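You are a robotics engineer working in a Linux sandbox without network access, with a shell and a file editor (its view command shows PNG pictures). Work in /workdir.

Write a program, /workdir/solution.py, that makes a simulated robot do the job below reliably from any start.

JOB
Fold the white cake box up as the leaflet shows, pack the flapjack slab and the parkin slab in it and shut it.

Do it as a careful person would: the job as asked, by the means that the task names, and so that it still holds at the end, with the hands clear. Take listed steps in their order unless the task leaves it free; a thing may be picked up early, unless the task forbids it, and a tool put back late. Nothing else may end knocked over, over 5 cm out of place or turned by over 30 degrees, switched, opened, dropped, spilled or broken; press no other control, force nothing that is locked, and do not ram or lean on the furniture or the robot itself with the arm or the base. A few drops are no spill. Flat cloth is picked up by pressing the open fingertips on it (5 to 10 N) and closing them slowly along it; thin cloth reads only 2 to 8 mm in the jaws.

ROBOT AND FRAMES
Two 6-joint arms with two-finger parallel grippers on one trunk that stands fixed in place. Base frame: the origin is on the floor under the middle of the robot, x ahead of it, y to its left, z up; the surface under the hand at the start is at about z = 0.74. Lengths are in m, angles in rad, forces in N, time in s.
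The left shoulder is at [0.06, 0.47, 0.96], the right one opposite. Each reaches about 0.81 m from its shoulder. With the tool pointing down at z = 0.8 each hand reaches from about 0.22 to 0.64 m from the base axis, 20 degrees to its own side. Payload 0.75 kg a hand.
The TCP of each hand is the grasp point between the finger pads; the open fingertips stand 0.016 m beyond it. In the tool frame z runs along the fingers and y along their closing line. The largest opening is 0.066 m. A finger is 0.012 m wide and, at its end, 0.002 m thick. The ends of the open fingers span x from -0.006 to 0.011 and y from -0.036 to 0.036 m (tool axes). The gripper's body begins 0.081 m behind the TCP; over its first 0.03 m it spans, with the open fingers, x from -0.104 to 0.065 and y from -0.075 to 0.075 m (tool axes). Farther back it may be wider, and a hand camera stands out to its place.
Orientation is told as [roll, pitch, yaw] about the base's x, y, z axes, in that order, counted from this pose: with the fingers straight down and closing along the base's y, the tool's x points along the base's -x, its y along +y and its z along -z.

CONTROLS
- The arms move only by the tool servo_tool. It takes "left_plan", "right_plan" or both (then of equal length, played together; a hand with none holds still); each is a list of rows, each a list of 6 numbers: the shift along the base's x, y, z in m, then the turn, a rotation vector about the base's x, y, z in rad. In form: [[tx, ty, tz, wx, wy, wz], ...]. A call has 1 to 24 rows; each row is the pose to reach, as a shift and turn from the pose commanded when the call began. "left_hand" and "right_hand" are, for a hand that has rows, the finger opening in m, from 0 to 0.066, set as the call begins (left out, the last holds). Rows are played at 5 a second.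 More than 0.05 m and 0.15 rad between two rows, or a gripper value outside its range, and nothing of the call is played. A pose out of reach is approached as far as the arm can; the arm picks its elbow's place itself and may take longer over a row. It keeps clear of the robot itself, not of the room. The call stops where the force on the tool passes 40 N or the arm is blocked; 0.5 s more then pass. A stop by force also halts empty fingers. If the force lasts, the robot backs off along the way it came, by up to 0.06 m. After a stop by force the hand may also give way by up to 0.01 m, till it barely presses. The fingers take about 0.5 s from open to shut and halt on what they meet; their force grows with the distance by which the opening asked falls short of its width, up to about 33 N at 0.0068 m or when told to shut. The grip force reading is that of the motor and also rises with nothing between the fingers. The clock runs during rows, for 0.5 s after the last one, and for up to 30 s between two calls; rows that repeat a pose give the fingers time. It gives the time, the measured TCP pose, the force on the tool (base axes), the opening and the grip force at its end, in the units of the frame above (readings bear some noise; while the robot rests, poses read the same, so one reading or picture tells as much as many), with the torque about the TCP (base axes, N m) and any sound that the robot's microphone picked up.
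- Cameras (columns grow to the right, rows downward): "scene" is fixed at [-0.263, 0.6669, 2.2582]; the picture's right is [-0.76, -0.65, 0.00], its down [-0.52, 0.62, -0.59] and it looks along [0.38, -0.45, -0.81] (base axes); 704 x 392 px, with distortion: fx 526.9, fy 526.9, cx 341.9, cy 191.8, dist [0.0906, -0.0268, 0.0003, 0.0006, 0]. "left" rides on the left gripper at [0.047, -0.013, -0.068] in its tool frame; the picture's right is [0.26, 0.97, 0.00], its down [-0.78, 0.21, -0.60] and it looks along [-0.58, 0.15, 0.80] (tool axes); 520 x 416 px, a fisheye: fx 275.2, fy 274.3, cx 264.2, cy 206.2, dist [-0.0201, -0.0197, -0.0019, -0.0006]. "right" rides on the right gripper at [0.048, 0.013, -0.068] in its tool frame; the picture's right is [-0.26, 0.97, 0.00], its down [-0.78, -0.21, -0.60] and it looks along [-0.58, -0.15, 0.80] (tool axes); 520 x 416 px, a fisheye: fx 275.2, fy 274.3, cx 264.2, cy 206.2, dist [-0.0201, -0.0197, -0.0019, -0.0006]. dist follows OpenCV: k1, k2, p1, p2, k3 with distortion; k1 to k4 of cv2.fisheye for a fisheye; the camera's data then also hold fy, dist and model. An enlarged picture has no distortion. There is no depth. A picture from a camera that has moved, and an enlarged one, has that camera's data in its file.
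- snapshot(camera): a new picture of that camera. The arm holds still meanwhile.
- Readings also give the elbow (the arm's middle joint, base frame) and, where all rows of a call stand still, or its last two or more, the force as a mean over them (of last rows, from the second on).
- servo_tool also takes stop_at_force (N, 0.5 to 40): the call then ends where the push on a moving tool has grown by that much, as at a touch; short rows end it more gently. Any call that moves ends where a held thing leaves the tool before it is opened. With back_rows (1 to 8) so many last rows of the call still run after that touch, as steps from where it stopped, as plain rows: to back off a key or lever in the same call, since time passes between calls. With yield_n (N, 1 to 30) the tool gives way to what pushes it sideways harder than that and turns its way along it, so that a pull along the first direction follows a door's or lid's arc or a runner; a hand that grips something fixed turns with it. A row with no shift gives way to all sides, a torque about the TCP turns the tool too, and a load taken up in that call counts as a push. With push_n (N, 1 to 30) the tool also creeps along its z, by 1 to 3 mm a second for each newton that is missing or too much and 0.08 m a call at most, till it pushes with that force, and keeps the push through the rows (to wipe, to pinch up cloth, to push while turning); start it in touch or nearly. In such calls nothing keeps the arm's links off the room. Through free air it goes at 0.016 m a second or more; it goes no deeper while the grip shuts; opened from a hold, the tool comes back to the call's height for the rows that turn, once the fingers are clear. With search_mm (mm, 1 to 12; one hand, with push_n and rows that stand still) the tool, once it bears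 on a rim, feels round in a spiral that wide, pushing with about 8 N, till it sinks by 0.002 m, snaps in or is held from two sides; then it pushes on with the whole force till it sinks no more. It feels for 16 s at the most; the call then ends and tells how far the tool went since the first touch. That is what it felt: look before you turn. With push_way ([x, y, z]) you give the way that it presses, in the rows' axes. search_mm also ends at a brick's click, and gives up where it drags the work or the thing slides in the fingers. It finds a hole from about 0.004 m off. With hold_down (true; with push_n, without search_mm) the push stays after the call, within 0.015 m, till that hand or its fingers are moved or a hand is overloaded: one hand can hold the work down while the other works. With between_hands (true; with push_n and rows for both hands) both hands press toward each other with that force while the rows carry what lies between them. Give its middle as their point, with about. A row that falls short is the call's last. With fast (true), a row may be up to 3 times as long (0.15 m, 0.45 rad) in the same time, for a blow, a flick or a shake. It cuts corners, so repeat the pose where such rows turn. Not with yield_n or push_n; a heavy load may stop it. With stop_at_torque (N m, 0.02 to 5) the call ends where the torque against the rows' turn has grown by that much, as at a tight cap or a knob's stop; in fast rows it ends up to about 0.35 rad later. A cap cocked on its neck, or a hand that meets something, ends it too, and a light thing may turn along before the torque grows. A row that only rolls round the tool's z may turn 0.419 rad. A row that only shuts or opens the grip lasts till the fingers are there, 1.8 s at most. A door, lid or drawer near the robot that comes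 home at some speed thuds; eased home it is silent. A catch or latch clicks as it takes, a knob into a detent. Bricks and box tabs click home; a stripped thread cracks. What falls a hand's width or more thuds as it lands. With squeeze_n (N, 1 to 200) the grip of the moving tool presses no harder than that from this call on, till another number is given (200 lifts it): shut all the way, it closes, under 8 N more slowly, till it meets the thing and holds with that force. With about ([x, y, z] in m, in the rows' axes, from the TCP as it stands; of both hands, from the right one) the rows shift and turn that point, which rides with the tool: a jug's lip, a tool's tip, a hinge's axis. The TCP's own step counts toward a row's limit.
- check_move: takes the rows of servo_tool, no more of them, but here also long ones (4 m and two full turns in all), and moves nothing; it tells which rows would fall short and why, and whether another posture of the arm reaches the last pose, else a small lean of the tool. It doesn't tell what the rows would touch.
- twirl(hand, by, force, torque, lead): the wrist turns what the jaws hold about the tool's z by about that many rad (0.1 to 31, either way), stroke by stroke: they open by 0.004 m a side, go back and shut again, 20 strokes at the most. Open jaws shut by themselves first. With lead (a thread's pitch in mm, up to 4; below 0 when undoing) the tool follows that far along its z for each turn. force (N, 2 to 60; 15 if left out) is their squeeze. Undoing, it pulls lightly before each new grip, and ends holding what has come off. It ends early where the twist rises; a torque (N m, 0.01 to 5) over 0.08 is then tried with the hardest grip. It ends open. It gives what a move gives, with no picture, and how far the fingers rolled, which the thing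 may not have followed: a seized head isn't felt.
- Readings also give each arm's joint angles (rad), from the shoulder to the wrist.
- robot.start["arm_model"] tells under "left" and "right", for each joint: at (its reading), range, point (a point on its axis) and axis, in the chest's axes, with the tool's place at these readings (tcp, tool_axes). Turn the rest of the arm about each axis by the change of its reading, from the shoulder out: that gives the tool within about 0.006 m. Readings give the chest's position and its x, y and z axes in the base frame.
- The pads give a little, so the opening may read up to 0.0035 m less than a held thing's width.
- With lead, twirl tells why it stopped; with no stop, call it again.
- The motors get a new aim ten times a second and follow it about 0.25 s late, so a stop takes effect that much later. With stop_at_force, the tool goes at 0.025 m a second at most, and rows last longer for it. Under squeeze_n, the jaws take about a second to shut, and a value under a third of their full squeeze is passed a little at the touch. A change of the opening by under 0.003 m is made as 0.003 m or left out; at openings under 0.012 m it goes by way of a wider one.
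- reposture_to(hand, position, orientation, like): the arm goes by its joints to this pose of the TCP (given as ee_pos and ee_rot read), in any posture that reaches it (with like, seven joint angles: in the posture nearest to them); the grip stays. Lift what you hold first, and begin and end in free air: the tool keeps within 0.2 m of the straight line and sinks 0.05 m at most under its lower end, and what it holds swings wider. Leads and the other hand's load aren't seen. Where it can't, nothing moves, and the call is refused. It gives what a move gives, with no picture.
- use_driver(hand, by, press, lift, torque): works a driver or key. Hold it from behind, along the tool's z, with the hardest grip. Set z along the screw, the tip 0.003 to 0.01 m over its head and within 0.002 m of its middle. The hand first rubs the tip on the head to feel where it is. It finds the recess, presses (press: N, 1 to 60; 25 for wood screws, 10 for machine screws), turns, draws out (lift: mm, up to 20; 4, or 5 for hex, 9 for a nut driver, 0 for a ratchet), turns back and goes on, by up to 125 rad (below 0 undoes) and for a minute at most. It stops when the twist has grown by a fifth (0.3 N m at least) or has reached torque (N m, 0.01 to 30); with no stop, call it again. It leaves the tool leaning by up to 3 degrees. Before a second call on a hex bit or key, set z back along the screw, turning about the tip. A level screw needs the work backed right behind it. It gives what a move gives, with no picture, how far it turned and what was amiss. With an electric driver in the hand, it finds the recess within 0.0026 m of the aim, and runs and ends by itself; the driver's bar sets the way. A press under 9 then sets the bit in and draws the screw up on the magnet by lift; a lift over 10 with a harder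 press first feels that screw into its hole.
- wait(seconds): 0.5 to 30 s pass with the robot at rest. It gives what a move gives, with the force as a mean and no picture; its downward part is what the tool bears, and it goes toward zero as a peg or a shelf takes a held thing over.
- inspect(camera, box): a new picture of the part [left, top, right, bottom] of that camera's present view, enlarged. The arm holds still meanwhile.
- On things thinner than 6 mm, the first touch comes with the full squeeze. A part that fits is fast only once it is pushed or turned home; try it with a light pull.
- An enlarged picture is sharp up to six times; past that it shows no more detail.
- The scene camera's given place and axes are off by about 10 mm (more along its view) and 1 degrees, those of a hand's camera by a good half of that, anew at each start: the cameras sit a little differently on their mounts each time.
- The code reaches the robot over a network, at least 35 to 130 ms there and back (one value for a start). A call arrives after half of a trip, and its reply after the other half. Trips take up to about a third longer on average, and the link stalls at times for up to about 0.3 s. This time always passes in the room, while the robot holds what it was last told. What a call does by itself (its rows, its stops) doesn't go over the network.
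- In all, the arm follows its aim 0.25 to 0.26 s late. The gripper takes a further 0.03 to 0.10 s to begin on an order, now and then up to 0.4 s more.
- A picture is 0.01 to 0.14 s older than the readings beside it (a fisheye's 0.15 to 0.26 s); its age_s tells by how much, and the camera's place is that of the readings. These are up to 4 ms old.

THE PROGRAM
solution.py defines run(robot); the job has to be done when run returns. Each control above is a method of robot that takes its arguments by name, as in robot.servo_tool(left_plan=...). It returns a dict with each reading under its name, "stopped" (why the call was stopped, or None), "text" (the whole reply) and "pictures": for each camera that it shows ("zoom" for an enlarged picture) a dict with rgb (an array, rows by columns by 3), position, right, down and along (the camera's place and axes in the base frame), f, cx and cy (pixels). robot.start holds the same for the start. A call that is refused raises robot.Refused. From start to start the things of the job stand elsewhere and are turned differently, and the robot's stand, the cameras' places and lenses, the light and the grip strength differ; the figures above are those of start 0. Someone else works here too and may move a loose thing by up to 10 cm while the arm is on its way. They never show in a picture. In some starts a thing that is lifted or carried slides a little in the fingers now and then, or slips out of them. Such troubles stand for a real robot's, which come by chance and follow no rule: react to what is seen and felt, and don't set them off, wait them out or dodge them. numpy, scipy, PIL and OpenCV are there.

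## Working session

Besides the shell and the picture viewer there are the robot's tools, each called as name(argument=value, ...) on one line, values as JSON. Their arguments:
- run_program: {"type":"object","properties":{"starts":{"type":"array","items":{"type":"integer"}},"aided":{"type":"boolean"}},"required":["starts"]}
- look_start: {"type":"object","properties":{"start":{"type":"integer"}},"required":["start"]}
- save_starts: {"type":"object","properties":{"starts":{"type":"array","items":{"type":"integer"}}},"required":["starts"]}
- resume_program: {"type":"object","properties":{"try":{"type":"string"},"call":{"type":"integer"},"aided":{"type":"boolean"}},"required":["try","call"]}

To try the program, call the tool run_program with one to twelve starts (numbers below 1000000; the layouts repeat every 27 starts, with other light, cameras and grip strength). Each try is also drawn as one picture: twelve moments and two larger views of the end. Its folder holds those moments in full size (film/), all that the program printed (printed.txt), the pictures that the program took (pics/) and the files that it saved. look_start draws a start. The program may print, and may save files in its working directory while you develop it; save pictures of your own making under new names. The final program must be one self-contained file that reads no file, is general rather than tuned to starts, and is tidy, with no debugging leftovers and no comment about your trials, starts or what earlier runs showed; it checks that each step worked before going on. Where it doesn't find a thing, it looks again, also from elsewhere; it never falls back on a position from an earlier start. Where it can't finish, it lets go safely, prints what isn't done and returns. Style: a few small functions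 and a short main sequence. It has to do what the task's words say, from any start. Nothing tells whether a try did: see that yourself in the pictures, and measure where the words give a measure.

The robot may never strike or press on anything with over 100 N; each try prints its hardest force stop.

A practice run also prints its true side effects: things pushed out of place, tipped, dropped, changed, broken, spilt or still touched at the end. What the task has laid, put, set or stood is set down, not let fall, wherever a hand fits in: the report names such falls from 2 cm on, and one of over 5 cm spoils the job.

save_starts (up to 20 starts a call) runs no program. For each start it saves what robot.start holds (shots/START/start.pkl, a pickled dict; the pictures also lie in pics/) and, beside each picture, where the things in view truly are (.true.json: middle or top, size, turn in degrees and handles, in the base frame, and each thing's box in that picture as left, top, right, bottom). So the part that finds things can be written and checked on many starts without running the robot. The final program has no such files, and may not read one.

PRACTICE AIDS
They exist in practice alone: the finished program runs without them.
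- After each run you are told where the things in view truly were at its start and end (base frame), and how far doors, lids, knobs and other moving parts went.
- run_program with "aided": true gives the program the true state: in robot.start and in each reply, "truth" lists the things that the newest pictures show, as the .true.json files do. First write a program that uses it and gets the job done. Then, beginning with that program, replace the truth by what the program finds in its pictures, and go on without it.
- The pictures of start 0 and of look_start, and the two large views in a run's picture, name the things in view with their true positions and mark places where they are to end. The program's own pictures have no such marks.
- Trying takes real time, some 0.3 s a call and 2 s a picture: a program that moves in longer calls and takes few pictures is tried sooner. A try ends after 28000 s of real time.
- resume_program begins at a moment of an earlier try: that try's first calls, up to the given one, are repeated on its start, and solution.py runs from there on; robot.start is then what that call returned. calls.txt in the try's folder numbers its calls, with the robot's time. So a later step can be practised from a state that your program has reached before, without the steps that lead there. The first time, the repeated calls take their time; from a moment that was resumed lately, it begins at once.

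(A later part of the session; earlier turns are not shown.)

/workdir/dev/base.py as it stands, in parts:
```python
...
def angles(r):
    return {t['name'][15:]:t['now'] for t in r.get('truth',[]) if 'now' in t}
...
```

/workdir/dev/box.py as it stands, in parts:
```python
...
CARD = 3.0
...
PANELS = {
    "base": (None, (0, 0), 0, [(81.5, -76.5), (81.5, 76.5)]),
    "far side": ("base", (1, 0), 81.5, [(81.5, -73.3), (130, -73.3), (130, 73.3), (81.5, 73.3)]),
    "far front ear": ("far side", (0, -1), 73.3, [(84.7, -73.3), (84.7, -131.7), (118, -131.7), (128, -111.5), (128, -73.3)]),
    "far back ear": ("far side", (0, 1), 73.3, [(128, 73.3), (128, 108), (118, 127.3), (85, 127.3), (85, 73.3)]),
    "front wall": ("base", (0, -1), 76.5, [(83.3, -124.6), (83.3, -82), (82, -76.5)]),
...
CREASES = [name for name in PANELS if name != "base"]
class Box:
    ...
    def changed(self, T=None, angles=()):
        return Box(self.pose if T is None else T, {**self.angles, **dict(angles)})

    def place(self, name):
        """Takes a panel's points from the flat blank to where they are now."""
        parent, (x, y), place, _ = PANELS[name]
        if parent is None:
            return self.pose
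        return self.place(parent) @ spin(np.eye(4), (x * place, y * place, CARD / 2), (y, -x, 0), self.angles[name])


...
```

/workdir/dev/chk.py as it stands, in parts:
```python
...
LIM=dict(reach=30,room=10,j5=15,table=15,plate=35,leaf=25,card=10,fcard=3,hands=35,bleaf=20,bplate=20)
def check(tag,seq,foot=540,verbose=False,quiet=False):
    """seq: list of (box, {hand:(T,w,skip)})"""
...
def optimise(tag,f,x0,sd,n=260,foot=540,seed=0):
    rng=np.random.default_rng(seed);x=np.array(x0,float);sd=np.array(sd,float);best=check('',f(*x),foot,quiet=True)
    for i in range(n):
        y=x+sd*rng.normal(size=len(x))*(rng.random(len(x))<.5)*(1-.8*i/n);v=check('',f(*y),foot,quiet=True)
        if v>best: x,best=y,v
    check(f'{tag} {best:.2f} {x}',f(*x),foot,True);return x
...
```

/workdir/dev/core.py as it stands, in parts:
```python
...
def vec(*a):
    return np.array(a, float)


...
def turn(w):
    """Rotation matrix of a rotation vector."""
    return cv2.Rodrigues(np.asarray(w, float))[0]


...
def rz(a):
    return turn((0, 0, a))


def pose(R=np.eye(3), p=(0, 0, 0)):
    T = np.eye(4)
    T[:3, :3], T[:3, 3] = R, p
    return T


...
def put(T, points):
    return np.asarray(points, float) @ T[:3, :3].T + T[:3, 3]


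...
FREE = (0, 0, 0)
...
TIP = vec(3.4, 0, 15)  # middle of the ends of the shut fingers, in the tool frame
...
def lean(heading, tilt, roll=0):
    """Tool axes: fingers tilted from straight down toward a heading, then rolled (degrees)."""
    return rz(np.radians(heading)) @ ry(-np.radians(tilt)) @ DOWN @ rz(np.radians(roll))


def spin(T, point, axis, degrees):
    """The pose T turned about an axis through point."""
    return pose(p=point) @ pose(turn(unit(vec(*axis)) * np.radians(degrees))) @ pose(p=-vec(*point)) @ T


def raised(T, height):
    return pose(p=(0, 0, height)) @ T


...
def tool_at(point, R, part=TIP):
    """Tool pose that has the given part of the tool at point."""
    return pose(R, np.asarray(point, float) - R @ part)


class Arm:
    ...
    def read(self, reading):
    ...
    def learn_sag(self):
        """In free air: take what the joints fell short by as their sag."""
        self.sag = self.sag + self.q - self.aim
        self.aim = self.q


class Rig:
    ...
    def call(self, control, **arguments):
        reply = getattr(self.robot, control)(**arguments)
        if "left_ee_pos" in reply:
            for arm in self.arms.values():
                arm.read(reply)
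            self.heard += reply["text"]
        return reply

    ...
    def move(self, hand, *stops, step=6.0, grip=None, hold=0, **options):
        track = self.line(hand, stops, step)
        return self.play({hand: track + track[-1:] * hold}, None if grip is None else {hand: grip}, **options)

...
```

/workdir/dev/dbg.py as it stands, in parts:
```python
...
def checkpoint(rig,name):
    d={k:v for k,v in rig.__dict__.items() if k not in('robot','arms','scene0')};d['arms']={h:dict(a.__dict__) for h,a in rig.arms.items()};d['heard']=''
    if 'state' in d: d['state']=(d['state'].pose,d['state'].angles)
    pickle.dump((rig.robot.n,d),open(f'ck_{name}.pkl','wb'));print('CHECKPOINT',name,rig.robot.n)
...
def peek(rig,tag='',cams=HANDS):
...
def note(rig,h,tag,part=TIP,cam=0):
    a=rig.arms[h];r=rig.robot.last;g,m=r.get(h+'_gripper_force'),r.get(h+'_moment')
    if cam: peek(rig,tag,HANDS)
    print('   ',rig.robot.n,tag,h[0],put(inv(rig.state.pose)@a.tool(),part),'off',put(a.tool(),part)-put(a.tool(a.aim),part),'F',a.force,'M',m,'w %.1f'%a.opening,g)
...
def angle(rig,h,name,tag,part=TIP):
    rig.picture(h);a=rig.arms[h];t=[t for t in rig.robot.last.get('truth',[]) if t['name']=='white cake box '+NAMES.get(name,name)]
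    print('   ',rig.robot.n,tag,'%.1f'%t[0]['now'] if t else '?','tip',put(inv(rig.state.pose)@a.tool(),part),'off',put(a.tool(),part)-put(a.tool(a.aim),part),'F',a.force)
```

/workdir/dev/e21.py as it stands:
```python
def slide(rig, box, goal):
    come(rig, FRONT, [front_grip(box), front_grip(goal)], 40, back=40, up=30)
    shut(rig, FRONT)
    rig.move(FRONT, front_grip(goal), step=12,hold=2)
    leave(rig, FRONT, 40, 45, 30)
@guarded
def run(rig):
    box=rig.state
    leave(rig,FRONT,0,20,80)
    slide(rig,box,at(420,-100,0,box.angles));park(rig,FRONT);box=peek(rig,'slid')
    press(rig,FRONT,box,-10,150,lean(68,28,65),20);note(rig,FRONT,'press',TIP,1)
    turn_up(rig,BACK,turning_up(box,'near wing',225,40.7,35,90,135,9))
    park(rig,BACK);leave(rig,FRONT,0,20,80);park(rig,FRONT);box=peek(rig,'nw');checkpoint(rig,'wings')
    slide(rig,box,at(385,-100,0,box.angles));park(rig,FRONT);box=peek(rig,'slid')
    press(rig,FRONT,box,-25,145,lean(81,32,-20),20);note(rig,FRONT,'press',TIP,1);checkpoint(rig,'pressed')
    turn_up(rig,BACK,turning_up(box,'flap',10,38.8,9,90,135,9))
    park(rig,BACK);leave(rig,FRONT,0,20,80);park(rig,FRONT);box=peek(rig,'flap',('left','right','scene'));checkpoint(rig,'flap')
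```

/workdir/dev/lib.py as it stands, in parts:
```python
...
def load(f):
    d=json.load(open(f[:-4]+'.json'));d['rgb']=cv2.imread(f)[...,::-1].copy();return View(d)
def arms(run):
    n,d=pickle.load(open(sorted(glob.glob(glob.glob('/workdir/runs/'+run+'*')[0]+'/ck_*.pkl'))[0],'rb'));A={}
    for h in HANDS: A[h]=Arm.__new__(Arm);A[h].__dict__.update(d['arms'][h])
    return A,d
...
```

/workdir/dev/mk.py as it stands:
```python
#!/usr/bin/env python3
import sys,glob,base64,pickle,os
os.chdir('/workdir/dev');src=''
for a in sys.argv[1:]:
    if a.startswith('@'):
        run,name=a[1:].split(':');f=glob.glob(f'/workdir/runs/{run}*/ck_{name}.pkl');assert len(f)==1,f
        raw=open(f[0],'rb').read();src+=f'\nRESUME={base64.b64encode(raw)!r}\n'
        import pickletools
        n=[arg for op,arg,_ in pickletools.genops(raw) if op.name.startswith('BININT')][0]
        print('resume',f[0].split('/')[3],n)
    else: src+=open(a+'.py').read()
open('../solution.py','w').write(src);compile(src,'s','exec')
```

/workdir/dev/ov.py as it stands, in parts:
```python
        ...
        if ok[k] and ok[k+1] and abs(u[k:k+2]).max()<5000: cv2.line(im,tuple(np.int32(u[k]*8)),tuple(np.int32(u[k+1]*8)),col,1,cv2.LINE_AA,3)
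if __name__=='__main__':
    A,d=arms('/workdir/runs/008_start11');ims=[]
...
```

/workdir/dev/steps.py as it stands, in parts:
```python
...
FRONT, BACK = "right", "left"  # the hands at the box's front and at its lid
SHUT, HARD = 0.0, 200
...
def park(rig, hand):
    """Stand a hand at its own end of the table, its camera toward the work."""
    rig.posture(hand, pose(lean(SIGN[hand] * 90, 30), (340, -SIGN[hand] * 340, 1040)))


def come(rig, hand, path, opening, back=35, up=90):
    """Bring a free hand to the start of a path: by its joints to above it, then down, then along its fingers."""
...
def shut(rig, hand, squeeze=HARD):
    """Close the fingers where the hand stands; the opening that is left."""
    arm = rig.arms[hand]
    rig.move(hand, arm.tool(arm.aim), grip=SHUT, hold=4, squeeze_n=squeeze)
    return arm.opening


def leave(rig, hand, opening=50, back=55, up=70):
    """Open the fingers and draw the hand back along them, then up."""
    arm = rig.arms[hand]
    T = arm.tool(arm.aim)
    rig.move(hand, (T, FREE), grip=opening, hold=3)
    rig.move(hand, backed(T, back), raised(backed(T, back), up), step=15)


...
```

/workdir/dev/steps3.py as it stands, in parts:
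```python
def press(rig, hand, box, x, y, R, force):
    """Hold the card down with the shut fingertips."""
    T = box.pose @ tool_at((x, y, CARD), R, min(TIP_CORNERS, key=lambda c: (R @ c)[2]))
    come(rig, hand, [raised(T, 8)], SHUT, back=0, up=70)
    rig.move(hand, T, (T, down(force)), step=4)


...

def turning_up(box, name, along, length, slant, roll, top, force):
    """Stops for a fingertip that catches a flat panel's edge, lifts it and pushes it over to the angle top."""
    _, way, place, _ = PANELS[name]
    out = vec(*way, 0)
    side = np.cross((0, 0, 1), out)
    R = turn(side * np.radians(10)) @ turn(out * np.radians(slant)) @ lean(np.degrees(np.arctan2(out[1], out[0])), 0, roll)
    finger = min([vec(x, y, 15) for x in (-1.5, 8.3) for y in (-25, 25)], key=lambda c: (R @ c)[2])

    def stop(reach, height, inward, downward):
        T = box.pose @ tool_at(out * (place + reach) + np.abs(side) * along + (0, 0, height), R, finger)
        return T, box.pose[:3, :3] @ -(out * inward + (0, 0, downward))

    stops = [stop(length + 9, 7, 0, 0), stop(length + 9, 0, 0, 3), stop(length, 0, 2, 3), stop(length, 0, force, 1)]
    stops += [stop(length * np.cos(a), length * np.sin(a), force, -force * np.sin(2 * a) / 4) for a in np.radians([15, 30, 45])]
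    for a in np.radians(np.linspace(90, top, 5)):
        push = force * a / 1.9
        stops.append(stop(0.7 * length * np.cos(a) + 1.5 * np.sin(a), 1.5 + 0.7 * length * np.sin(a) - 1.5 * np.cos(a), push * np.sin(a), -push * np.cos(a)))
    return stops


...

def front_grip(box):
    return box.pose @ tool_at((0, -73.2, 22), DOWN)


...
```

resume_program(try="036_start11", call=380, aided=true)

```text
start 11: the program ran to its end; ended at 677 s after 21 calls; force stops 0; side effects: bake box lid is still touched; picture: runs/038_start11/film.png
truly, at the start (base frame, m): white cake box middle [0.336, 0.004, 0.741], turned 1.0 degrees; flapjack slab middle [0.413, -0.319, 0.75], turned -60.0 degrees; white cake box inside top [0.336, 0.006, 0.743], turned 1.0 degrees; parkin slab middle [0.545, 0.309, 0.75], turned 88.0 degrees; white cake box back wall middle [0.333, 0.105, 0.741], turned to -0.0 degrees (shut 90.0, open 0.0); white cake box lid middle [0.331, 0.2, 0.741], turned to 0.0 degrees (shut 90.0, open 0.0); white cake box left back ear middle [0.228, 0.102, 0.741], turned to 0.0 degrees (shut 90.0, open 0.0); white cake box right back ear middle [0.439, 0.107, 0.741], turned to 0.0 degrees (shut 90.0, open 0.0); white cake box left lid wing middle [0.236, 0.201, 0.741], turned to 0.0 degrees (shut 90.0, open 0.0); white cake box right lid wing middle [0.427, 0.206, 0.741], turned to 0.0 degrees (shut 90.0, open 0.0); white cake box lid flap middle [0.329, 0.291, 0.741], turned to 0.0 degrees (shut 90.0, open 0.0); white cake box left side middle [0.23, 0.002, 0.741], turned to -0.0 degrees (shut 90.0, open 0.0); white cake box right side middle [0.441, 0.007, 0.741], turned to -0.0 degrees (shut 90.0, open 0.0); white cake box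 left front ear middle [0.232, -0.101, 0.741], turned to -0.0 degrees (shut 90.0, open 0.0); white cake box front wall middle [0.338, -0.097, 0.741], turned to -0.0 degrees (shut 90.0, open 0.0); white cake box wall top middle [0.338, -0.124, 0.741], turned to -0.0 degrees (shut 90.0, open 0.0)
truly, at the end (base frame, m): white cake box middle [0.387, -0.102, 0.742], turned -1.0 degrees; flapjack slab middle [0.569, -0.451, 0.75], turned 0.0 degrees; parkin slab middle [0.545, 0.309, 0.75], turned 88.0 degrees; white cake box lid flap middle [0.391, 0.183, 0.752], turned to 30.8 degrees (shut 90.0, open 0.0); white cake box back wall middle [0.388, -0.001, 0.741], turned to -0.0 degrees (shut 90.0, open 0.0); white cake box lid middle [0.39, 0.095, 0.741], turned to 0.1 degrees (shut 90.0, open 0.0); white cake box left back ear middle [0.333, -0.023, 0.766], turned to 80.2 degrees (shut 90.0, open 0.0); white cake box left lid wing middle [0.295, 0.099, 0.742], turned to 0.3 degrees (shut 90.0, open 0.0); white cake box right back ear middle [0.443, -0.027, 0.766], turned to 85.7 degrees (shut 90.0, open 0.0); white cake box right lid wing middle [0.463, 0.097, 0.759], turned to 102.7 degrees (shut 90.0, open 0.0); white cake box left side middle [0.305, -0.1, 0.766], turned to 89.8 degrees (shut 90.0, open 0.0); white cake box right side middle [0.469, -0.103, 0.766], turned to 89.2 degrees (shut 90.0, open 0.0); white cake box inner wall middle [0.386, -0.171, 0.766], turned to 91.5 degrees (shut 90.0, open 0.0); white cake box wall top middle [0.386, -0.175, 0.79], turned to 87.6 degrees (shut 90.0, open 0.0); box leaflet middle [0.704, -0.042, 0.873], turned -89.0 degrees
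truly, parts that move: white cake box back wall turns from 90 (shut) to 0 (open) degrees: -0 at the start, -0.1 to -0 on the way, -0 at the end; white cake box lid turns from 90 (shut) to 0 (open) degrees: 0 at the start, 0 to 0.1 on the way, 0.1 at the end; white cake box left back ear turns from 90 (shut) to 0 (open) degrees: 0 at the start, 0 to 80.2 on the way, 80.2 at the end; white cake box right back ear turns from 90 (shut) to 0 (open) degrees: 0 at the start, 0 to 85.7 on the way, 85.7 at the end; white cake box left lid wing turns from 90 (shut) to 0 (open) degrees: 0 at the start, 0 to 0.3 on the way, 0.3 at the end; white cake box right lid wing turns from 90 (shut) to 0 (open) degrees: 0 at the start, 0 to 102.7 on the way, 102.7 at the end; white cake box lid flap turns from 90 (shut) to 0 (open) degrees: 0 at the start, 0 to 65.2 on the way, 30.8 at the end; white cake box left side turns from 90 (shut) to 0 (open) degrees: -0 at the start, -0 to 89.8 on the way, 89.8 at the end
    389 edge 1.1 tip [ 10.8 305.3   1.4] off [ 0.8 -1.3  1.4] F [-5.3 10.   1.1]
    391 rocked 10.7 tip [ 12.  304.5   8.1] off [ 2.  -2.1  3.1] F [-7.6 11.2 -0.2]
    393 under 11.2 tip [ 13.1 304.3   8.5] off [ 3.1 -2.3  3.5] F [-8.  12.1  0.6]
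    395 a15 19.6 tip [ 13.3 302.7  14.6] off [ 3.2 -2.6  4.5] F [ 5.2  4.5 -4.3]
    397 a30 40.6 tip [ 13.5 296.1  26.5] off [ 3.4 -5.3  7.1] F [-1.6  6.7 -2.1]
    399 a45 65.2 tip [ 12.8 283.5  36.6] off [  2.7 -11.8   9.1] F [ 0.4  2.6 -3. ]
    401 off 30.8 tip [ 12.8 311.1  26.3] off [ 2.8 -1.5  1.3] F [ 6.2 -3.2 -3.3]
```

```bash
cd /workdir/dev; python3 - <<'E'
s=open('steps3.py').read()
a=s.index('def turning_up');b=s.index('def front_grip')
new='''class Edge:
    """Stops for an open hand whose outer fingertip works at the free edge of a flat panel."""

    def __init__(self, box, name, along, slant, roll, opening=44):
        _, way, self.crease, outline = PANELS[name]
        self.pose, self.out, self.along, self.slant, self.roll, self.opening = box.pose, vec(*way, 0), along, slant, roll, opening
        self.length = (outline @ way).max() - self.crease

    def stop(self, reach, height, inward=0, upward=0, rock=1.0, yaw=0, tilt=10):
        out, side, sign = self.out, np.cross((0, 0, 1), self.out), np.sign(self.slant)
        R = lean(np.degrees(np.arctan2(out[1], out[0])), 0, self.roll)
        R = rz(np.radians(yaw) * sign) @ turn(side * np.radians(tilt)) @ turn(out * np.radians(self.slant * rock)) @ R
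        self.tip = vec(3.4 + 4.9 * np.sign(R[:, 0] @ side) * sign * (1 if yaw or reach > self.length - 3 else -1), self.opening / 2 * np.sign(R[:, 1] @ out), 15)
        T = self.pose @ tool_at(out * (self.crease + reach) + np.abs(side) * self.along + (0, 0, height), R, self.tip)
        return T, self.pose[:3, :3] @ (vec(0, 0, upward) - out * inward)

    def catching(self):
        """One corner of the tip lifts the edge a little by friction, and the other corner swings in under it."""
        L, first = self.length, 22 / abs(self.slant)
        return [self.stop(L + 9, 7, rock=0, yaw=12), self.stop(L + 9, 0, 0, -3, 0, 12), self.stop(L, 0, 2, -3, 0, 12),
                self.stop(L, 0, 10, -1, 0, 12), self.stop(L, 5, 10, 1, first, 12), self.stop(L, 5, 9, 2, first, -3)]

    def pushing(self, degrees, force=6, tilt=10):
        a, L = np.radians(degrees), self.length
        if degrees < 50:
            return self.stop(L * np.cos(a), L * np.sin(a) - 4, force, force * np.cos(a) / 2, tilt=tilt)
        return self.stop(0.7 * L * np.cos(a) + 1.5 * np.sin(a), 1.5 + 0.7 * L * np.sin(a) - 1.5 * np.cos(a), force * np.sin(a), force * np.cos(a), tilt=tilt)


def persist(rig, hand, stop, rounds=2):
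    """Lead the joints on by what they fall short of a stop under load."""
    arm = rig.arms[hand]
    for _ in range(rounds):
        arm.learn_sag()
        rig.move(hand, stop, hold=2)


def turn_up(rig, hand, edge, top, name, tilt=10):
    rising = [edge.pushing(a, tilt=10 + (tilt - 10) * min(a / 90, 1)) for a in (15, 30, 45, *np.linspace(85, top, 5))]
    come(rig, hand, edge.catching() + rising, edge.opening, back=0, up=60)
    sag = rig.arms[hand].sag
    rig.move(hand, *edge.catching()[1:], step=2.5);angle(rig,hand,name,'caught')
    rig.move(hand, *rising[:3], step=4);angle(rig,hand,name,'45')
    rig.move(hand, *rising[3:], step=5, hold=2);angle(rig,hand,name,'top')
    persist(rig, hand, rising[-1])
    rig.call("wait", seconds=5);angle(rig,hand,name,'held')
    rig.arms[hand].sag = sag
    clear = edge.stop(22, 0.7 * edge.length + 4, tilt=tilt)
    rig.move(hand, (rising[5][0], FREE), (rising[3][0], FREE), clear, raised(clear[0], 70), step=8)


'''
open('steps3.py','w').write(s[:a]+new+s[b:])
s=open('e21.py').read()
s=s.replace("turn_up(rig,BACK,turning_up(box,'near wing',225,40.7,35,90,135,9))","turn_up(rig,BACK,Edge(box,'near wing',225,35,90),155,'near wing')")
s=s.replace("turn_up(rig,BACK,turning_up(box,'flap',10,38.8,9,90,135,9))","turn_up(rig,BACK,Edge(box,'flap',10,22,90),130,'flap',25)")
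open('e21.py','w').write(s)
E
cat > c7.py <<'E'
exec(open('/workdir/dev/chk.py').read())
_at=at
for f in ('steps','steps2','steps3'): exec(open(f+'.py').read())
at=_at
A={k:90 for k in CREASES if 'side' in k or 'front' in k or k in('wall top','inner wall')}
A.update({'far back ear':80,'near back ear':80,'far wing':100})
for name,X,H,e,top,tl in (('near wing',420,(-10,150,68,28,65),(225,35,90),155,10),('flap',385,(-25,145,81,32,-20),(10,22,90),130,25)):
    b=at(X,-100,0,A);E=Edge(b,name,*e);S=E.catching()+[E.pushing(a,tilt=10+(tl-10)*min(a/90,1)) for a in (15,30,45,90,120,top)]
    check(name,[(b,{F:(b.pose@tool_at((*H[:2],3),lean(*H[2:])),0,['lid']),K:(T,44,[name,'lid'])}) for T,p in S],verbose=True)
E
python3 c7.py
```

```text
near wing Lroom=3@1j6 Lj5=6@4 Lplate=46@1 hands=28@2
    left [ 58.  31. 108. -15.  39. 171.] [ 37.  32. 115.  81.  22.  49.]
    right [54. 53. 69. 13. 32. 41.] [54. 53. 69. 13. 32. 41.]
flap Rcard=13@0near back ear Lleaf=21@5
    left [ 35.  32. 105.  12.  36.  38.] [32. 43. 85. 36. 65.  7.]
    right [ 55.  48.  82.  33.  25. -73.] [ 55.  48.  82.  33.  25. -73.]
```

```bash
cd /workdir/dev; python3 - <<'E'
s=open('steps3.py').read()
a=s.index('class Edge');b=s.index('def persist')
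new='''class Edge:
    """Stops for an open hand whose outer fingertip works at the free edge of a flat panel."""
    OPENING = 44

    def __init__(self, box, name, along, roll, rock, slant, tilt):
        _, way, self.crease, outline = PANELS[name]
        self.pose, self.out, self.length = box.pose, vec(*way, 0), (outline @ way).max() - self.crease
        self.along, self.roll, self.rock, self.slant, self.tilt = along, roll, rock, slant, tilt

    def stop(self, reach, height, inward, upward, slant, tilt=10, yaw=0, corner=0):
        out, side = self.out, np.cross((0, 0, 1), self.out)
        R = lean(np.degrees(np.arctan2(out[1], out[0])), 0, self.roll)
        R = rz(np.radians(yaw)) @ turn(side * np.radians(tilt)) @ turn(out * np.radians(slant)) @ R
        tip = vec(3.4 + 4.9 * corner * np.sign(R[:, 0] @ side), self.OPENING / 2 * np.sign(R[:, 1] @ out), 15)
        T = self.pose @ tool_at(out * (self.crease + reach) + np.abs(side) * self.along + (0, 0, height), R, tip)
        return T, self.pose[:3, :3] @ (vec(0, 0, upward) - out * inward)

    def catching(self):
        """One corner of the tip lifts the edge a little by friction, and the other corner swings in under it."""
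        L, s = self.length, self.rock
        return [self.stop(L + gap, height, inward, upward, s * slant, 10, s * yaw, s) for gap, height, inward, upward, slant, yaw in
                ((9, 7, 0, 0, 0, 12), (9, 0, 0, -3, 0, 12), (0, 0, 2, -3, 0, 12), (0, 0, 10, -1, 0, 12), (0, 5, 10, 1, 18, 12), (0, 5, 9, 2, 18, -3))]

    def pushing(self, degrees, force=6):
        a, L, t = np.radians(degrees), self.length, np.clip((degrees - 30) / 60, 0, 1)
        slant, tilt = 18 * self.rock * (1 - t) + self.slant * t, 10 * (1 - t) + self.tilt * t
        if degrees < 50:
            return self.stop(L * np.cos(a), L * np.sin(a) - 4, force, force * np.cos(a) / 2, slant, tilt, 0, -np.sign(slant))
        reach, height = 0.7 * L * np.cos(a) + 1.5 * np.sin(a), 1.5 + 0.7 * L * np.sin(a) - 1.5 * np.cos(a)
        return self.stop(reach, height, force * np.sin(a), force * np.cos(a), slant, tilt, 0, -np.sign(slant))


'''
s=s[:a]+new+s[b:]
s=s.replace("top, name, tilt=10)","top, name)").replace("edge.pushing(a, tilt=10 + (tilt - 10) * min(a / 90, 1))","edge.pushing(a)").replace("edge.opening","edge.OPENING").replace("edge.stop(22, 0.7 * edge.length + 4, tilt=tilt)","edge.stop(20, 0.7 * edge.length + 6, 0, 0, edge.slant, edge.tilt)")
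open('steps3.py','w').write(s)
E
cat > c6.py <<'E'
exec(open('/workdir/dev/chk.py').read())
_at=at
for f in ('steps','steps2','steps3'): exec(open(f+'.py').read())
at=_at
from multiprocessing import Pool
A={k:90 for k in CREASES if 'side' in k or 'front' in k or k in('wall top','inner wall')}
A.update({'far back ear':80,'near back ear':80})
def seq(name,ang,lifter,roll,rock,tip,top,X,Y,yaw,al,sl,ti,px,py,hx,hy,hr):
    b=at(X,Y,yaw,ang);side='side' in name
    E=Edge(b,name,al,roll,rock,sl,ti);C=E.catching()
    t=b.changed(spin(b.pose,put(b.pose,(0,76.5,1.5)),-b.pose[:3,0],tip),{'back wall':tip})
    H=b.pose@tool_at((px,py,3),turn(np.radians([-hy,hx,0]))@lean(hr,0))
    S=[((raised(C[0][0],60),0),0),(C[0],0),(C[4],5),(C[5],5)]+[(E.pushing(a),a) for a in (45,90,top)]
    return [(t.changed(angles={name:g}),{F if lifter==K else K:(H,0,['lid','base']),lifter:(s[0],44,[name,'lid','base','back wall'])}) for s,g in S]
def job(a):
    name,ang,lifter,roll,rock,tip,top,x0,foot=a
    side='side' in name;wing='wing' in name
    lo=np.array([280,-200,-20,-55 if side else 182 if wing else -45,-35,5,-65,-60 if side else 137,-40,-40,-360]);hi=np.array([450,100,20,55 if side else 232 if wing else 45,35,30,65,60 if side else 255,40,40,360])
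    f=lambda x:seq(name,ang,lifter,roll,rock,tip,top,*x)
    def score(x):
        off=abs(x[3]-x[7 if side or wing else 6])
        return min(check('',f(x),foot,quiet=True),2.2)-0.004*max(off-25,0)
    rng=np.random.default_rng(1);sd=np.array([15,25,6,12,10,6,15,15,10,10,35.]);x=np.array(x0,float)
    x=max([x+np.eye(11)[10]*r for r in range(-180,180,45)],key=score);best=score(x);n=300
    for i in range(n):
        y=np.clip(x+sd*rng.normal(size=11)*(rng.random(11)<.4)*(1-.7*i/n),lo,hi);v=score(y)
        if v>best: x,best=y,v
    check(f'{name} {lifter} roll{roll} rock{rock} tip{tip} {best:.2f} {x}',f(x),foot)
if __name__=='__main__':
  J=[]
  for roll in (90,-90):
    for rock in (1,-1):
      J.append(('near wing',{**A,'far wing':95},K,roll,rock,50,155,(410,-110,0,225,5,10,30,165,5,-30,0),540))
      J.append(('flap',{**A,'far wing':95,'near wing':95},K,roll,rock,50,130,(380,-110,0,0,0,25,0,160,0,-25,0),540))
  with Pool(2) as p: p.map(job,J,1)
E
time OMP_NUM_THREADS=1 python3 -u c6.py
```

```text
near wing left roll90 rock1 tip50 0.88 [ 393. -200.   -8.  230.   13.   25.   45.  176.   -1.  -30. -179.] Lroom=12@1j6 Lj5=21@2 hands=47@1 bleaf=27@0
flap left roll90 rock1 tip50 1.39 [ 371. -142.    0.   -4.    5.   30.   16.  139.   -2.  -20.  139.] hands=52@3
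near wing left roll90 rock-1 tip50 0.68 [ 415. -179.   -4.  232.    8.   17.   22.  165.    9.  -27. -174.] Rroom=14@0j6 Rcard=14@0base Lroom=13@3j6 hands=33@3 bleaf=26@0
flap left roll90 rock-1 tip50 1.35 [ 380. -167.   -5.   30.   -7.   30.    6.  145.    1.  -24.  133.] hands=53@6
near wing left roll-90 rock1 tip50 0.91 [ 427. -176.    2.  231.   17.   22.   34.  178.  -11.  -28.  -17.] Lj5=21@6 Lplate=48@2 hands=41@6 bleaf=30@0
flap left roll-90 rock1 tip50 1.08 [ 393. -141.    4.  -27.    7.   20.    6.  137.   -7.  -23.   49.] Rcard=14@0near side Rfcard=4@0back wall hands=45@6
near wing left roll-90 rock-1 tip50 0.43 [ 398. -171.   -4.  232.    1.   27.   39.  176.   -2.  -33.    7.] Rleaf=32@0 Rcard=11@0far side Lplate=42@2 Lcard=6@3near side hands=32@2
flap left roll-90 rock-1 tip50 1.00 [ 379. -187.    4.   42.   24.   22.   14.  137.  -15.  -15.   -1.] Rcard=15@0base Lreach=46@6 Lj5=22@2 hands=39@3
real	1m37.397s
user	3m6.415s
sys	0m0.163s
```

```bash
cd /workdir/dev; cat >> steps3.py <<'E'


def rocked(box, tray, lid=0):
    """The box with its tray and its back wall at these angles from the table; box is where it lies when flat."""
    return box.changed(spin(box.pose, put(box.pose, (0, 76.5, CARD / 2)), -box.pose[:3, 0], tray), {"back wall": tray + lid})


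def tipping(box, degrees, force, gap=0, roll=90):
    frame = rocked(box, degrees).pose
    return tool_at(put(frame, (0, -78.5 - gap, 36)), box.pose[:3, :3] @ lean(90, 45, roll)), frame[:3, :3] @ (0, force, force / 10)


def leaning(x, y, roll):
    """Tool axes with the hand leaning toward x and y by these angles."""
    return turn(np.radians([-y, x, 0])) @ lean(roll, 0)
E
cat > c7.py <<'E'
exec(open('/workdir/dev/chk.py').read())
_at=at
for f in ('steps','steps2','steps3'): exec(open(f+'.py').read())
at=_at
A={k:90 for k in CREASES if 'side' in k or 'front' in k or k in('wall top','inner wall')}
A.update({'far back ear':80,'near back ear':80})
for X,Y in ((348,-91),(335,-20)):
 b=at(X,Y,0,A)
 for hr in (0,90,180,-90):
  for roll in (0,90):
    check(f'{X} {hr} {roll}',[(rocked(b,a),{K:(b.pose@tool_at((0,110,3),lean(-90,42,hr)),0,['back wall']),F:(tipping(b,a,0,0,roll)[0],0,['front wall'])}) for a in (0,30,60,90)],verbose=False)
E
python3 c7.py
```

```text
348 0 0 Lcard=0@3front wall Lfcard=4@1lid Rfcard=2@0wall top hands=2@3
348 0 90 Lcard=0@3front wall Lfcard=4@1lid hands=2@3
348 90 0 Lcard=10@3wall top Lfcard=5@1lid Rfcard=2@0wall top hands=27@3
348 90 90 Lcard=10@3wall top Lfcard=5@1lid hands=27@3
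348 180 0 Ltable=9@0 Lcard=6@1flap Lfcard=3@1lid Rfcard=2@0wall top hands=41@3
348 180 90 Ltable=9@0 Lcard=6@1flap Lfcard=3@1lid hands=41@3
348 -90 0 Lcard=10@3wall top Lfcard=5@1lid Rfcard=2@0wall top hands=27@3
348 -90 90 Lcard=10@3wall top Lfcard=5@1lid hands=27@3
335 0 0 Lcard=0@3front wall Lfcard=4@1lid Rfcard=2@0wall top hands=2@3
335 0 90 Lcard=0@3front wall Lfcard=4@1lid hands=2@3
335 90 0 Lplate=44@0 Lcard=10@3wall top Lfcard=5@1lid Rfcard=2@0wall top hands=27@3
335 90 90 Lplate=44@0 Lcard=10@3wall top Lfcard=5@1lid hands=27@3
335 180 0 Ltable=9@0 Lcard=6@1flap Lfcard=3@1lid Rfcard=2@0wall top hands=41@3
335 180 90 Ltable=9@0 Lcard=6@1flap Lfcard=3@1lid hands=41@3
335 -90 0 Lcard=10@3wall top Lfcard=5@1lid Rfcard=2@0wall top hands=27@3
335 -90 90 Lcard=10@3wall top Lfcard=5@1lid hands=27@3
```

```bash
cd /workdir/dev; cat > c7.py <<'E'
exec(open('/workdir/dev/chk.py').read())
_at=at
for f in ('steps','steps2','steps3'): exec(open(f+'.py').read())
at=_at
A={k:90 for k in CREASES if 'side' in k or 'front' in k or k in('wall top','inner wall')}
A.update({'far back ear':80,'near back ear':80})
LIM.update(card=15,table=20,fcard=1.5)
for hr in (60,120,-60,-120):
  def f(py,hx,hy,hr):
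    b=at(335,-90,0,A)
    return [(rocked(b,a),{K:(b.pose@tool_at((0,min(py,116),3),leaning(hx,hy,hr)),0,['back wall','lid']),F:(tipping(b,a,0,0,90)[0],0,['front wall'])}) for a in (0,90)]
  optimise('hold',f,(114,0,48,hr),(3,10,5,25),n=120)
E
python3 c7.py
```

```text
hold 0.82 [117.  -2.  44.   2.] Ltable=20@0 Lcard=17@0lid hands=35@1
    left [ 47.  40. 107.  98.  26. -40.] [ 47.  40. 107.  98.  26. -40.]
    right [ 28.  27. 128.  91.  39. -53.] [51. 26. 96. 55. 33. 10.]
hold 1.32 [119.   3.  36. 120.] Ltable=31@0 Lcard=24@1far side hands=54@1
    left [ 48.  40. 102.  67.  28. 109.] [ 48.  40. 102.  67.  28. 109.]
    right [ 28.  27. 128.  91.  39. -53.] [51. 26. 96. 55. 33. 10.]
hold 1.02 [117. -13.  48. -40.] Ltable=23@0 Lcard=19@1wall top hands=49@1
    left [ 51.  40. 114. -44. -27.  60.] [ 51.  40. 114. -44. -27.  60.]
    right [ 28.  27. 128.  91.  39. -53.] [51. 26. 96. 55. 33. 10.]
hold 0.95 [ 117.    7.   45. -148.] Ltable=21@0 Lcard=18@1wall top hands=49@1
    left [ 45.  42. 103. -96. -36.   4.] [ 45.  42. 103. -96. -36.   4.]
    right [ 28.  27. 128.  91.  39. -53.] [51. 26. 96. 55. 33. 10.]
```

```bash
cd /workdir/dev; cat > c8.py <<'E'
exec(open('/workdir/dev/c6.py').read().split("if __name__")[0])
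J=[]
for roll in (90,-90):
    J.append(('far wing',A,K,roll,-1,45,155,(315,-100,0,225,-30,10,-20,170,0,-28,0),505))
    for rock in (1,-1):
      J.append(('far side',{},K,roll,rock,0,150,(310,-30,0,20,-25,10,-40,-10,-5,-28,0),505))
      J.append(('near side',{'far side':90},K,roll,rock,0,150,(420,-30,0,20,10,15,30,-10,5,-30,0),505))
with Pool(2) as p: p.map(job,J,1)
E
time OMP_NUM_THREADS=1 python3 -u c8.py
```

```text
far wing left roll90 rock-1 tip45 0.98 [342. -63.   5. 219. -32.  27. -12. 165. -13. -28.  87.] Rplate=48@0 Lleaf=35@2 hands=45@1
far side left roll90 rock1 tip0 0.87 [314.  95.  13.  55. -29.  26.   7.   4. -33. -20. -25.] Rj5=22@0 Rplate=43@0 Lreach=47@2 Lroom=16@2j2 Lleaf=34@2 hands=45@6 bplate=26@0
near side left roll90 rock1 tip0 -0.22 [359.  99.  -7.  23.   7.  19.  65.   3. -19. -34. -85.] Rroom=13@0j2 Rj5=18@0 Rtable=23@0 Rcard=16@6near side Rfcard=4@0far side Lroom=-0@1j6 Lj5=6@2 Lplate=0@1 hands=33@6 bleaf=1@0
far side left roll90 rock-1 tip0 1.17 [ 307.   67.   17.   25.  -32.   17.  -34.  -18.    8.  -36. -129.] bplate=26@0
near side left roll90 rock-1 tip0 0.12 [394.  40.   5. -20.  19.  11.  42. -39.  -2. -39. -81.] Rtable=16@0 Rleaf=24@0 Lreach=23@3 Lroom=3@3j6 Lplate=14@1 hands=34@2 bleaf=7@0
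far wing left roll-90 rock-1 tip45 1.19 [329. -85.   5. 232. -23.  21. -14. 162.  -5. -27.  -2.] bplate=32@0
far side left roll-90 rock1 tip0 0.96 [312. 100.  17.  55. -34.  20.  -1.   2. -21. -24. -18.] Rj5=22@0 Rplate=54@0 hands=45@4 bplate=26@0
near side left roll-90 rock1 tip0 0.38 [395.  33.   7. -48.  22.  29.  57. -58. -11. -32. -83.] Rleaf=30@0 Lplate=16@2 hands=39@6 bleaf=12@0
far side left roll-90 rock-1 tip0 1.17 [ 306.   70.   17.   29.  -34.   30.  -23.  -19.    5.  -34. -127.] bplate=26@0
near side left roll-90 rock-1 tip0 -0.00 [340.  34.   1.  13.   1.  18.  38. -11.   2. -39. -84.] Rtable=16@0 Rcard=12@0far front ear Lplate=0@1 hands=32@2
real	2m10.796s
user	4m13.807s
sys	0m0.201s
```

```bash
cd /workdir/dev; python3 - <<'E'
s=open('steps3.py').read()
s=s.replace('''    rig.move(hand, (rising[5][0], FREE), (rising[3][0], FREE), clear, raised(clear[0], 70), step=8)
''','''    rig.move(hand, (rising[5][0], FREE), (rising[3][0], FREE), clear, step=8)


def panel_grip(box, name, along, R):
    """Tool pose that holds an upright panel by its faces."""
    _, way, crease, _ = PANELS[name]
    return box.pose @ tool_at(vec(*way, 0) * crease + vec(*np.abs(way[::-1]), 0) * along + (0, 0, 18), R)


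def fold_panel(rig, box, name, lifter, top, holder, goal=None):
    press(rig, FRONT, box, *holder, 20)
    box = peek(rig, 'pressed')
    edge = Edge(box, name, *lifter)
    turn_up(rig, BACK, edge, top, name)
    if goal is not None:
        R = box.pose[:3, :3].T @ edge.stop(0, 0, 0, 0, edge.slant, 0)[0][:3, :3]
        rig.move(BACK, panel_grip(box, name, edge.along, R), hold=1)
        shut(rig, BACK)
    leave(rig, FRONT, SHUT, 30, 80)
    park(rig, FRONT)
    if goal is not None:
        rig.move(BACK, panel_grip(goal, name, edge.along, R), step=10, hold=2)
    leave(rig, BACK, edge.OPENING, 40, 50)
    park(rig, BACK)
''')
s+='''

def raise_back(rig, box):
    press(rig, BACK, box, 0, 113, leaning(3, 36, 120), 22)
    stops = [tipping(box, 0, 0, 10), tipping(box, 0, 7)] + [tipping(box, a, 7) for a in np.linspace(10, 90, 9)]
    come(rig, FRONT, stops, SHUT, back=15, up=60)
    rig.move(FRONT, *stops[1:5], step=6);note(rig,FRONT,'30',TIP,1)
    rig.move(FRONT, *stops[5:8], step=8);note(rig,FRONT,'60',TIP,1)
    rig.move(FRONT, *stops[8:], step=8);note(rig,FRONT,'90',TIP,1)
    rig.call("wait", seconds=5)
    rig.move(FRONT, *[tipping(box, a, 3) for a in (75, 60, 50)], tipping(box, 45, 0, 12), step=8);note(rig,FRONT,'back',TIP,1)
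    leave(rig, FRONT, SHUT, 20, 30)
    park(rig, FRONT)
    leave(rig, BACK, SHUT, 30, 60)
    park(rig, BACK)
'''
open('steps3.py','w').write(s)
E
cat > e23.py <<'E'
def flat_of(b):
    T=b.place('back wall') if b.pose[2,2]<.99 else b.pose
    return at(T[0,3],T[1,3],np.degrees(np.arctan2(T[1,0],T[0,0])),{**b.angles,'back wall':0})
@guarded
def run(rig):
    box=rig.state
    raise_back(rig,box);box=peek(rig,'V',('left','right','scene'));checkpoint(rig,'V')
E
./mk.py core see box track steps steps2 steps3 slab dbg @034:bears e23
```

```text
resume 034_start11 282
```

resume_program(try="034_start11", call=282, aided=true)

```text
start 11: the program ran to its end; ended at 552 s after 32 calls; force stops 0; side effects: none; picture: runs/039_start11/film.png
truly, at the start (base frame, m): white cake box middle [0.336, 0.004, 0.741], turned 1.0 degrees; flapjack slab middle [0.413, -0.319, 0.75], turned -60.0 degrees; white cake box inside top [0.336, 0.006, 0.743], turned 1.0 degrees; parkin slab middle [0.545, 0.309, 0.75], turned 88.0 degrees; white cake box back wall middle [0.333, 0.105, 0.741], turned to -0.0 degrees (shut 90.0, open 0.0); white cake box lid middle [0.331, 0.2, 0.741], turned to 0.0 degrees (shut 90.0, open 0.0); white cake box left back ear middle [0.228, 0.102, 0.741], turned to 0.0 degrees (shut 90.0, open 0.0); white cake box right back ear middle [0.439, 0.107, 0.741], turned to 0.0 degrees (shut 90.0, open 0.0); white cake box left lid wing middle [0.236, 0.201, 0.741], turned to 0.0 degrees (shut 90.0, open 0.0); white cake box right lid wing middle [0.427, 0.206, 0.741], turned to 0.0 degrees (shut 90.0, open 0.0); white cake box lid flap middle [0.329, 0.291, 0.741], turned to 0.0 degrees (shut 90.0, open 0.0); white cake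 box left side middle [0.23, 0.002, 0.741], turned to -0.0 degrees (shut 90.0, open 0.0); white cake box right side middle [0.441, 0.007, 0.741], turned to -0.0 degrees (shut 90.0, open 0.0); white cake box left front ear middle [0.232, -0.101, 0.741], turned to -0.0 degrees (shut 90.0, open 0.0); white cake box front wall middle [0.338, -0.097, 0.741], turned to -0.0 degrees (shut 90.0, open 0.0); white cake box wall top middle [0.338, -0.124, 0.741], turned to -0.0 degrees (shut 90.0, open 0.0)
truly, at the end (base frame, m): white cake box middle [0.348, -0.075, 0.789], turned 0.0 degrees; flapjack slab middle [0.569, -0.451, 0.75], turned 0.0 degrees; parkin slab middle [0.545, 0.309, 0.75], turned 88.0 degrees; white cake box front wall middle [0.349, -0.12, 0.856], turned to 89.4 degrees (shut 90.0, open 0.0); white cake box wall top middle [0.348, -0.102, 0.873], turned to 82.6 degrees (shut 90.0, open 0.0); white cake box left front ear middle [0.296, -0.117, 0.854], turned to 89.6 degrees (shut 90.0, open 0.0); white cake box inner wall middle [0.349, -0.113, 0.852], turned to 96.4 degrees (shut 90.0, open 0.0); white cake box lid flap middle [0.346, 0.196, 0.742], turned to 0.5 degrees (shut 90.0, open 0.0); white cake box left side middle [0.266, -0.06, 0.808], turned to 88.9 degrees (shut 90.0, open 0.0); white cake box right side middle [0.43, -0.059, 0.808], turned to 89.2 degrees (shut 90.0, open 0.0); white cake box lid middle [0.347, 0.105, 0.741], turned to -0.0 degrees (shut 90.0, open 0.0); white cake box left lid wing middle [0.252, 0.107, 0.742], turned to 0.2 degrees (shut 90.0, open 0.0); white cake box right lid wing middle [0.442, 0.109, 0.742], turned to 1.3 degrees (shut 90.0, open 0.0); white cake box left back ear middle [0.293, -0.001, 0.761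], turned to 84.6 degrees (shut 90.0, open 0.0); white cake box right back ear middle [0.403, 0.0, 0.761], turned to 85.1 degrees (shut 90.0, open 0.0); white cake box back wall middle [0.348, 0.009, 0.741], turned to 38.5 degrees (shut 90.0, open 0.0)
truly, parts that move: white cake box back wall turns from 90 (shut) to 0 (open) degrees: -0 at the start, -0 to 85.9 on the way, 38.5 at the end; white cake box lid turns from 90 (shut) to 0 (open) degrees: 0 at the start, 0 to 0.3 on the way, -0 at the end; white cake box left back ear turns from 90 (shut) to 0 (open) degrees: 0 at the start, 0 to 89.3 on the way, 84.6 at the end; white cake box right back ear turns from 90 (shut) to 0 (open) degrees: 0 at the start, 0 to 89.3 on the way, 85.1 at the end; white cake box left lid wing turns from 90 (shut) to 0 (open) degrees: 0 at the start, 0 to 0.2 on the way, 0.2 at the end; white cake box right lid wing turns from 90 (shut) to 0 (open) degrees: 0 at the start, 0 to 1.3 on the way, 1.3 at the end; white cake box lid flap turns from 90 (shut) to 0 (open) degrees: 0 at the start, 0 to 0.5 on the way, 0.5 at the end; white cake box left side turns from 90 (shut) to 0 (open) degrees: -0 at the start, -0 to 89.8 on the way, 88.9 at the end
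295 30 | R=89 Rf=90? Rb=85 front=90 top=88 inner=91 back=25 Rw=1 L=89 Lf=90 Lb=81 | [348.4 -84.5  32.5] [-25.   -0.1   0.5]
    295 30 r [  3.7 -77.7  46.9] off [ 4.1 -3.6 -1. ] F [ 0.3 -6.4 -1.4] M [-0.01, 0.08, 0.08] w 0.0 23.2
298 60 | R=89 Rf=90? Rb=87 front=90 top=83 inner=91? back=55 Rw=1 L=89 Lf=90? Lb=87 | [348.1 -59.5  63.5] [-55.3  -0.3   0.4]
    298 60 r [  3.6 -77.2  47.5] off [ 3.8 -2.3  1. ] F [-2.3 -6.1  5.7] M [0.05, 0.08, 0.07] w 0.0 23.0
301 90 | R=89 Rf=90? Rb=89 front=90 top=83 inner=91? back=86 Rw=1 L=89 Lf=90? Lb=89 | [348.  -21.7  77.8] [-85.8  -0.5   0.5]
    301 90 r [  3.1 -77.4  47.4] off [ 3.3 -0.1  2. ] F [-1.  -2.7  7.5] M [0.11, 0.07, -0.07] w 0.0 23.6
305 back | R=89 Rf=90? Rb=85 front=89 top=83 inner=91? back=39 Rw=1 L=89 Lf=90? Lb=85 | [348.3 -75.4  47.9] [-38.6  -0.2   0.4]
    305 back r [ -1.8 -84.4  53.9] off [-1.5  0.4 -1.3] F [ 4.1  2.7 -2.4] M [-0.02, -0.04, -0.04] w 0.0 23.1
314 V | R=89 Rf=90? Rb=85 front=89 top=83 inner=96 back=38 Rw=1 L=89 Lf=90 Lb=85 | [348.4 -75.7  47.9] [-38.5  -0.2   0.4]
CHECKPOINT V 314
```

```bash
cd /workdir/dev; python3 - <<'E'
s=open('steps3.py').read()
s=s.replace("T = box.pose @ tool_at((x, y, CARD), R, min(","T = box.place('back wall') @ tool_at((x, y, CARD), R, min(")
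s=s.replace("""        _, way, self.crease, outline = PANELS[name]
        self.pose, self.out, self.length = box.pose,""","""        parent, way, self.crease, outline = PANELS[name]
        self.pose, self.out, self.length = box.place(parent),""")
s=s.replace("""    _, way, crease, _ = PANELS[name]
    return box.pose @ tool_at(""","""    parent, way, crease, _ = PANELS[name]
    return box.place(parent) @ tool_at(""")
s=s.replace("R = box.pose[:3, :3].T @ edge.stop","R = edge.pose[:3, :3].T @ edge.stop")
s=s.replace("(0, -78.5 - gap, 36)","(0, -78.5 - gap, 20)").replace("tipping(box, 0, 7)] + [tipping(box, a, 7)","tipping(box, 0, 9)] + [tipping(box, a, 9)")
s=s.replace("    rig.move(FRONT, *stops[1:5], step=6)","    rig.move(FRONT, stops[1], hold=3);note(rig,FRONT,'0',TIP,1)\n    rig.move(FRONT, *stops[2:5], step=6)")
open('steps3.py','w').write(s)
E
cat > e23.py <<'E'
@guarded
def run(rig):
    box=rig.state
    raise_back(rig,box);box=peek(rig,'V',('left','right','scene'));checkpoint(rig,'V')
    fold_panel(rig,box,'far wing',(232,-90,-1,-23,21),155,(-14,162,leaning(-5,-27,-2)),at(427,-176,2));box=peek(rig,'fw');checkpoint(rig,'fw')
    fold_panel(rig,box,'near wing',(231,-90,1,17,22),155,(34,178,leaning(-11,-28,-17)),at(371,-142,0));box=peek(rig,'nw');checkpoint(rig,'nw')
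    fold_panel(rig,box,'flap',(-4,90,1,5,30),130,(16,142,leaning(-2,-20,139)));box=peek(rig,'flap',('left','right','scene'));checkpoint(rig,'flap')
E
./mk.py core see box track steps steps2 steps3 slab dbg @034:bears e23
```

```text
resume 034_start11 282
```

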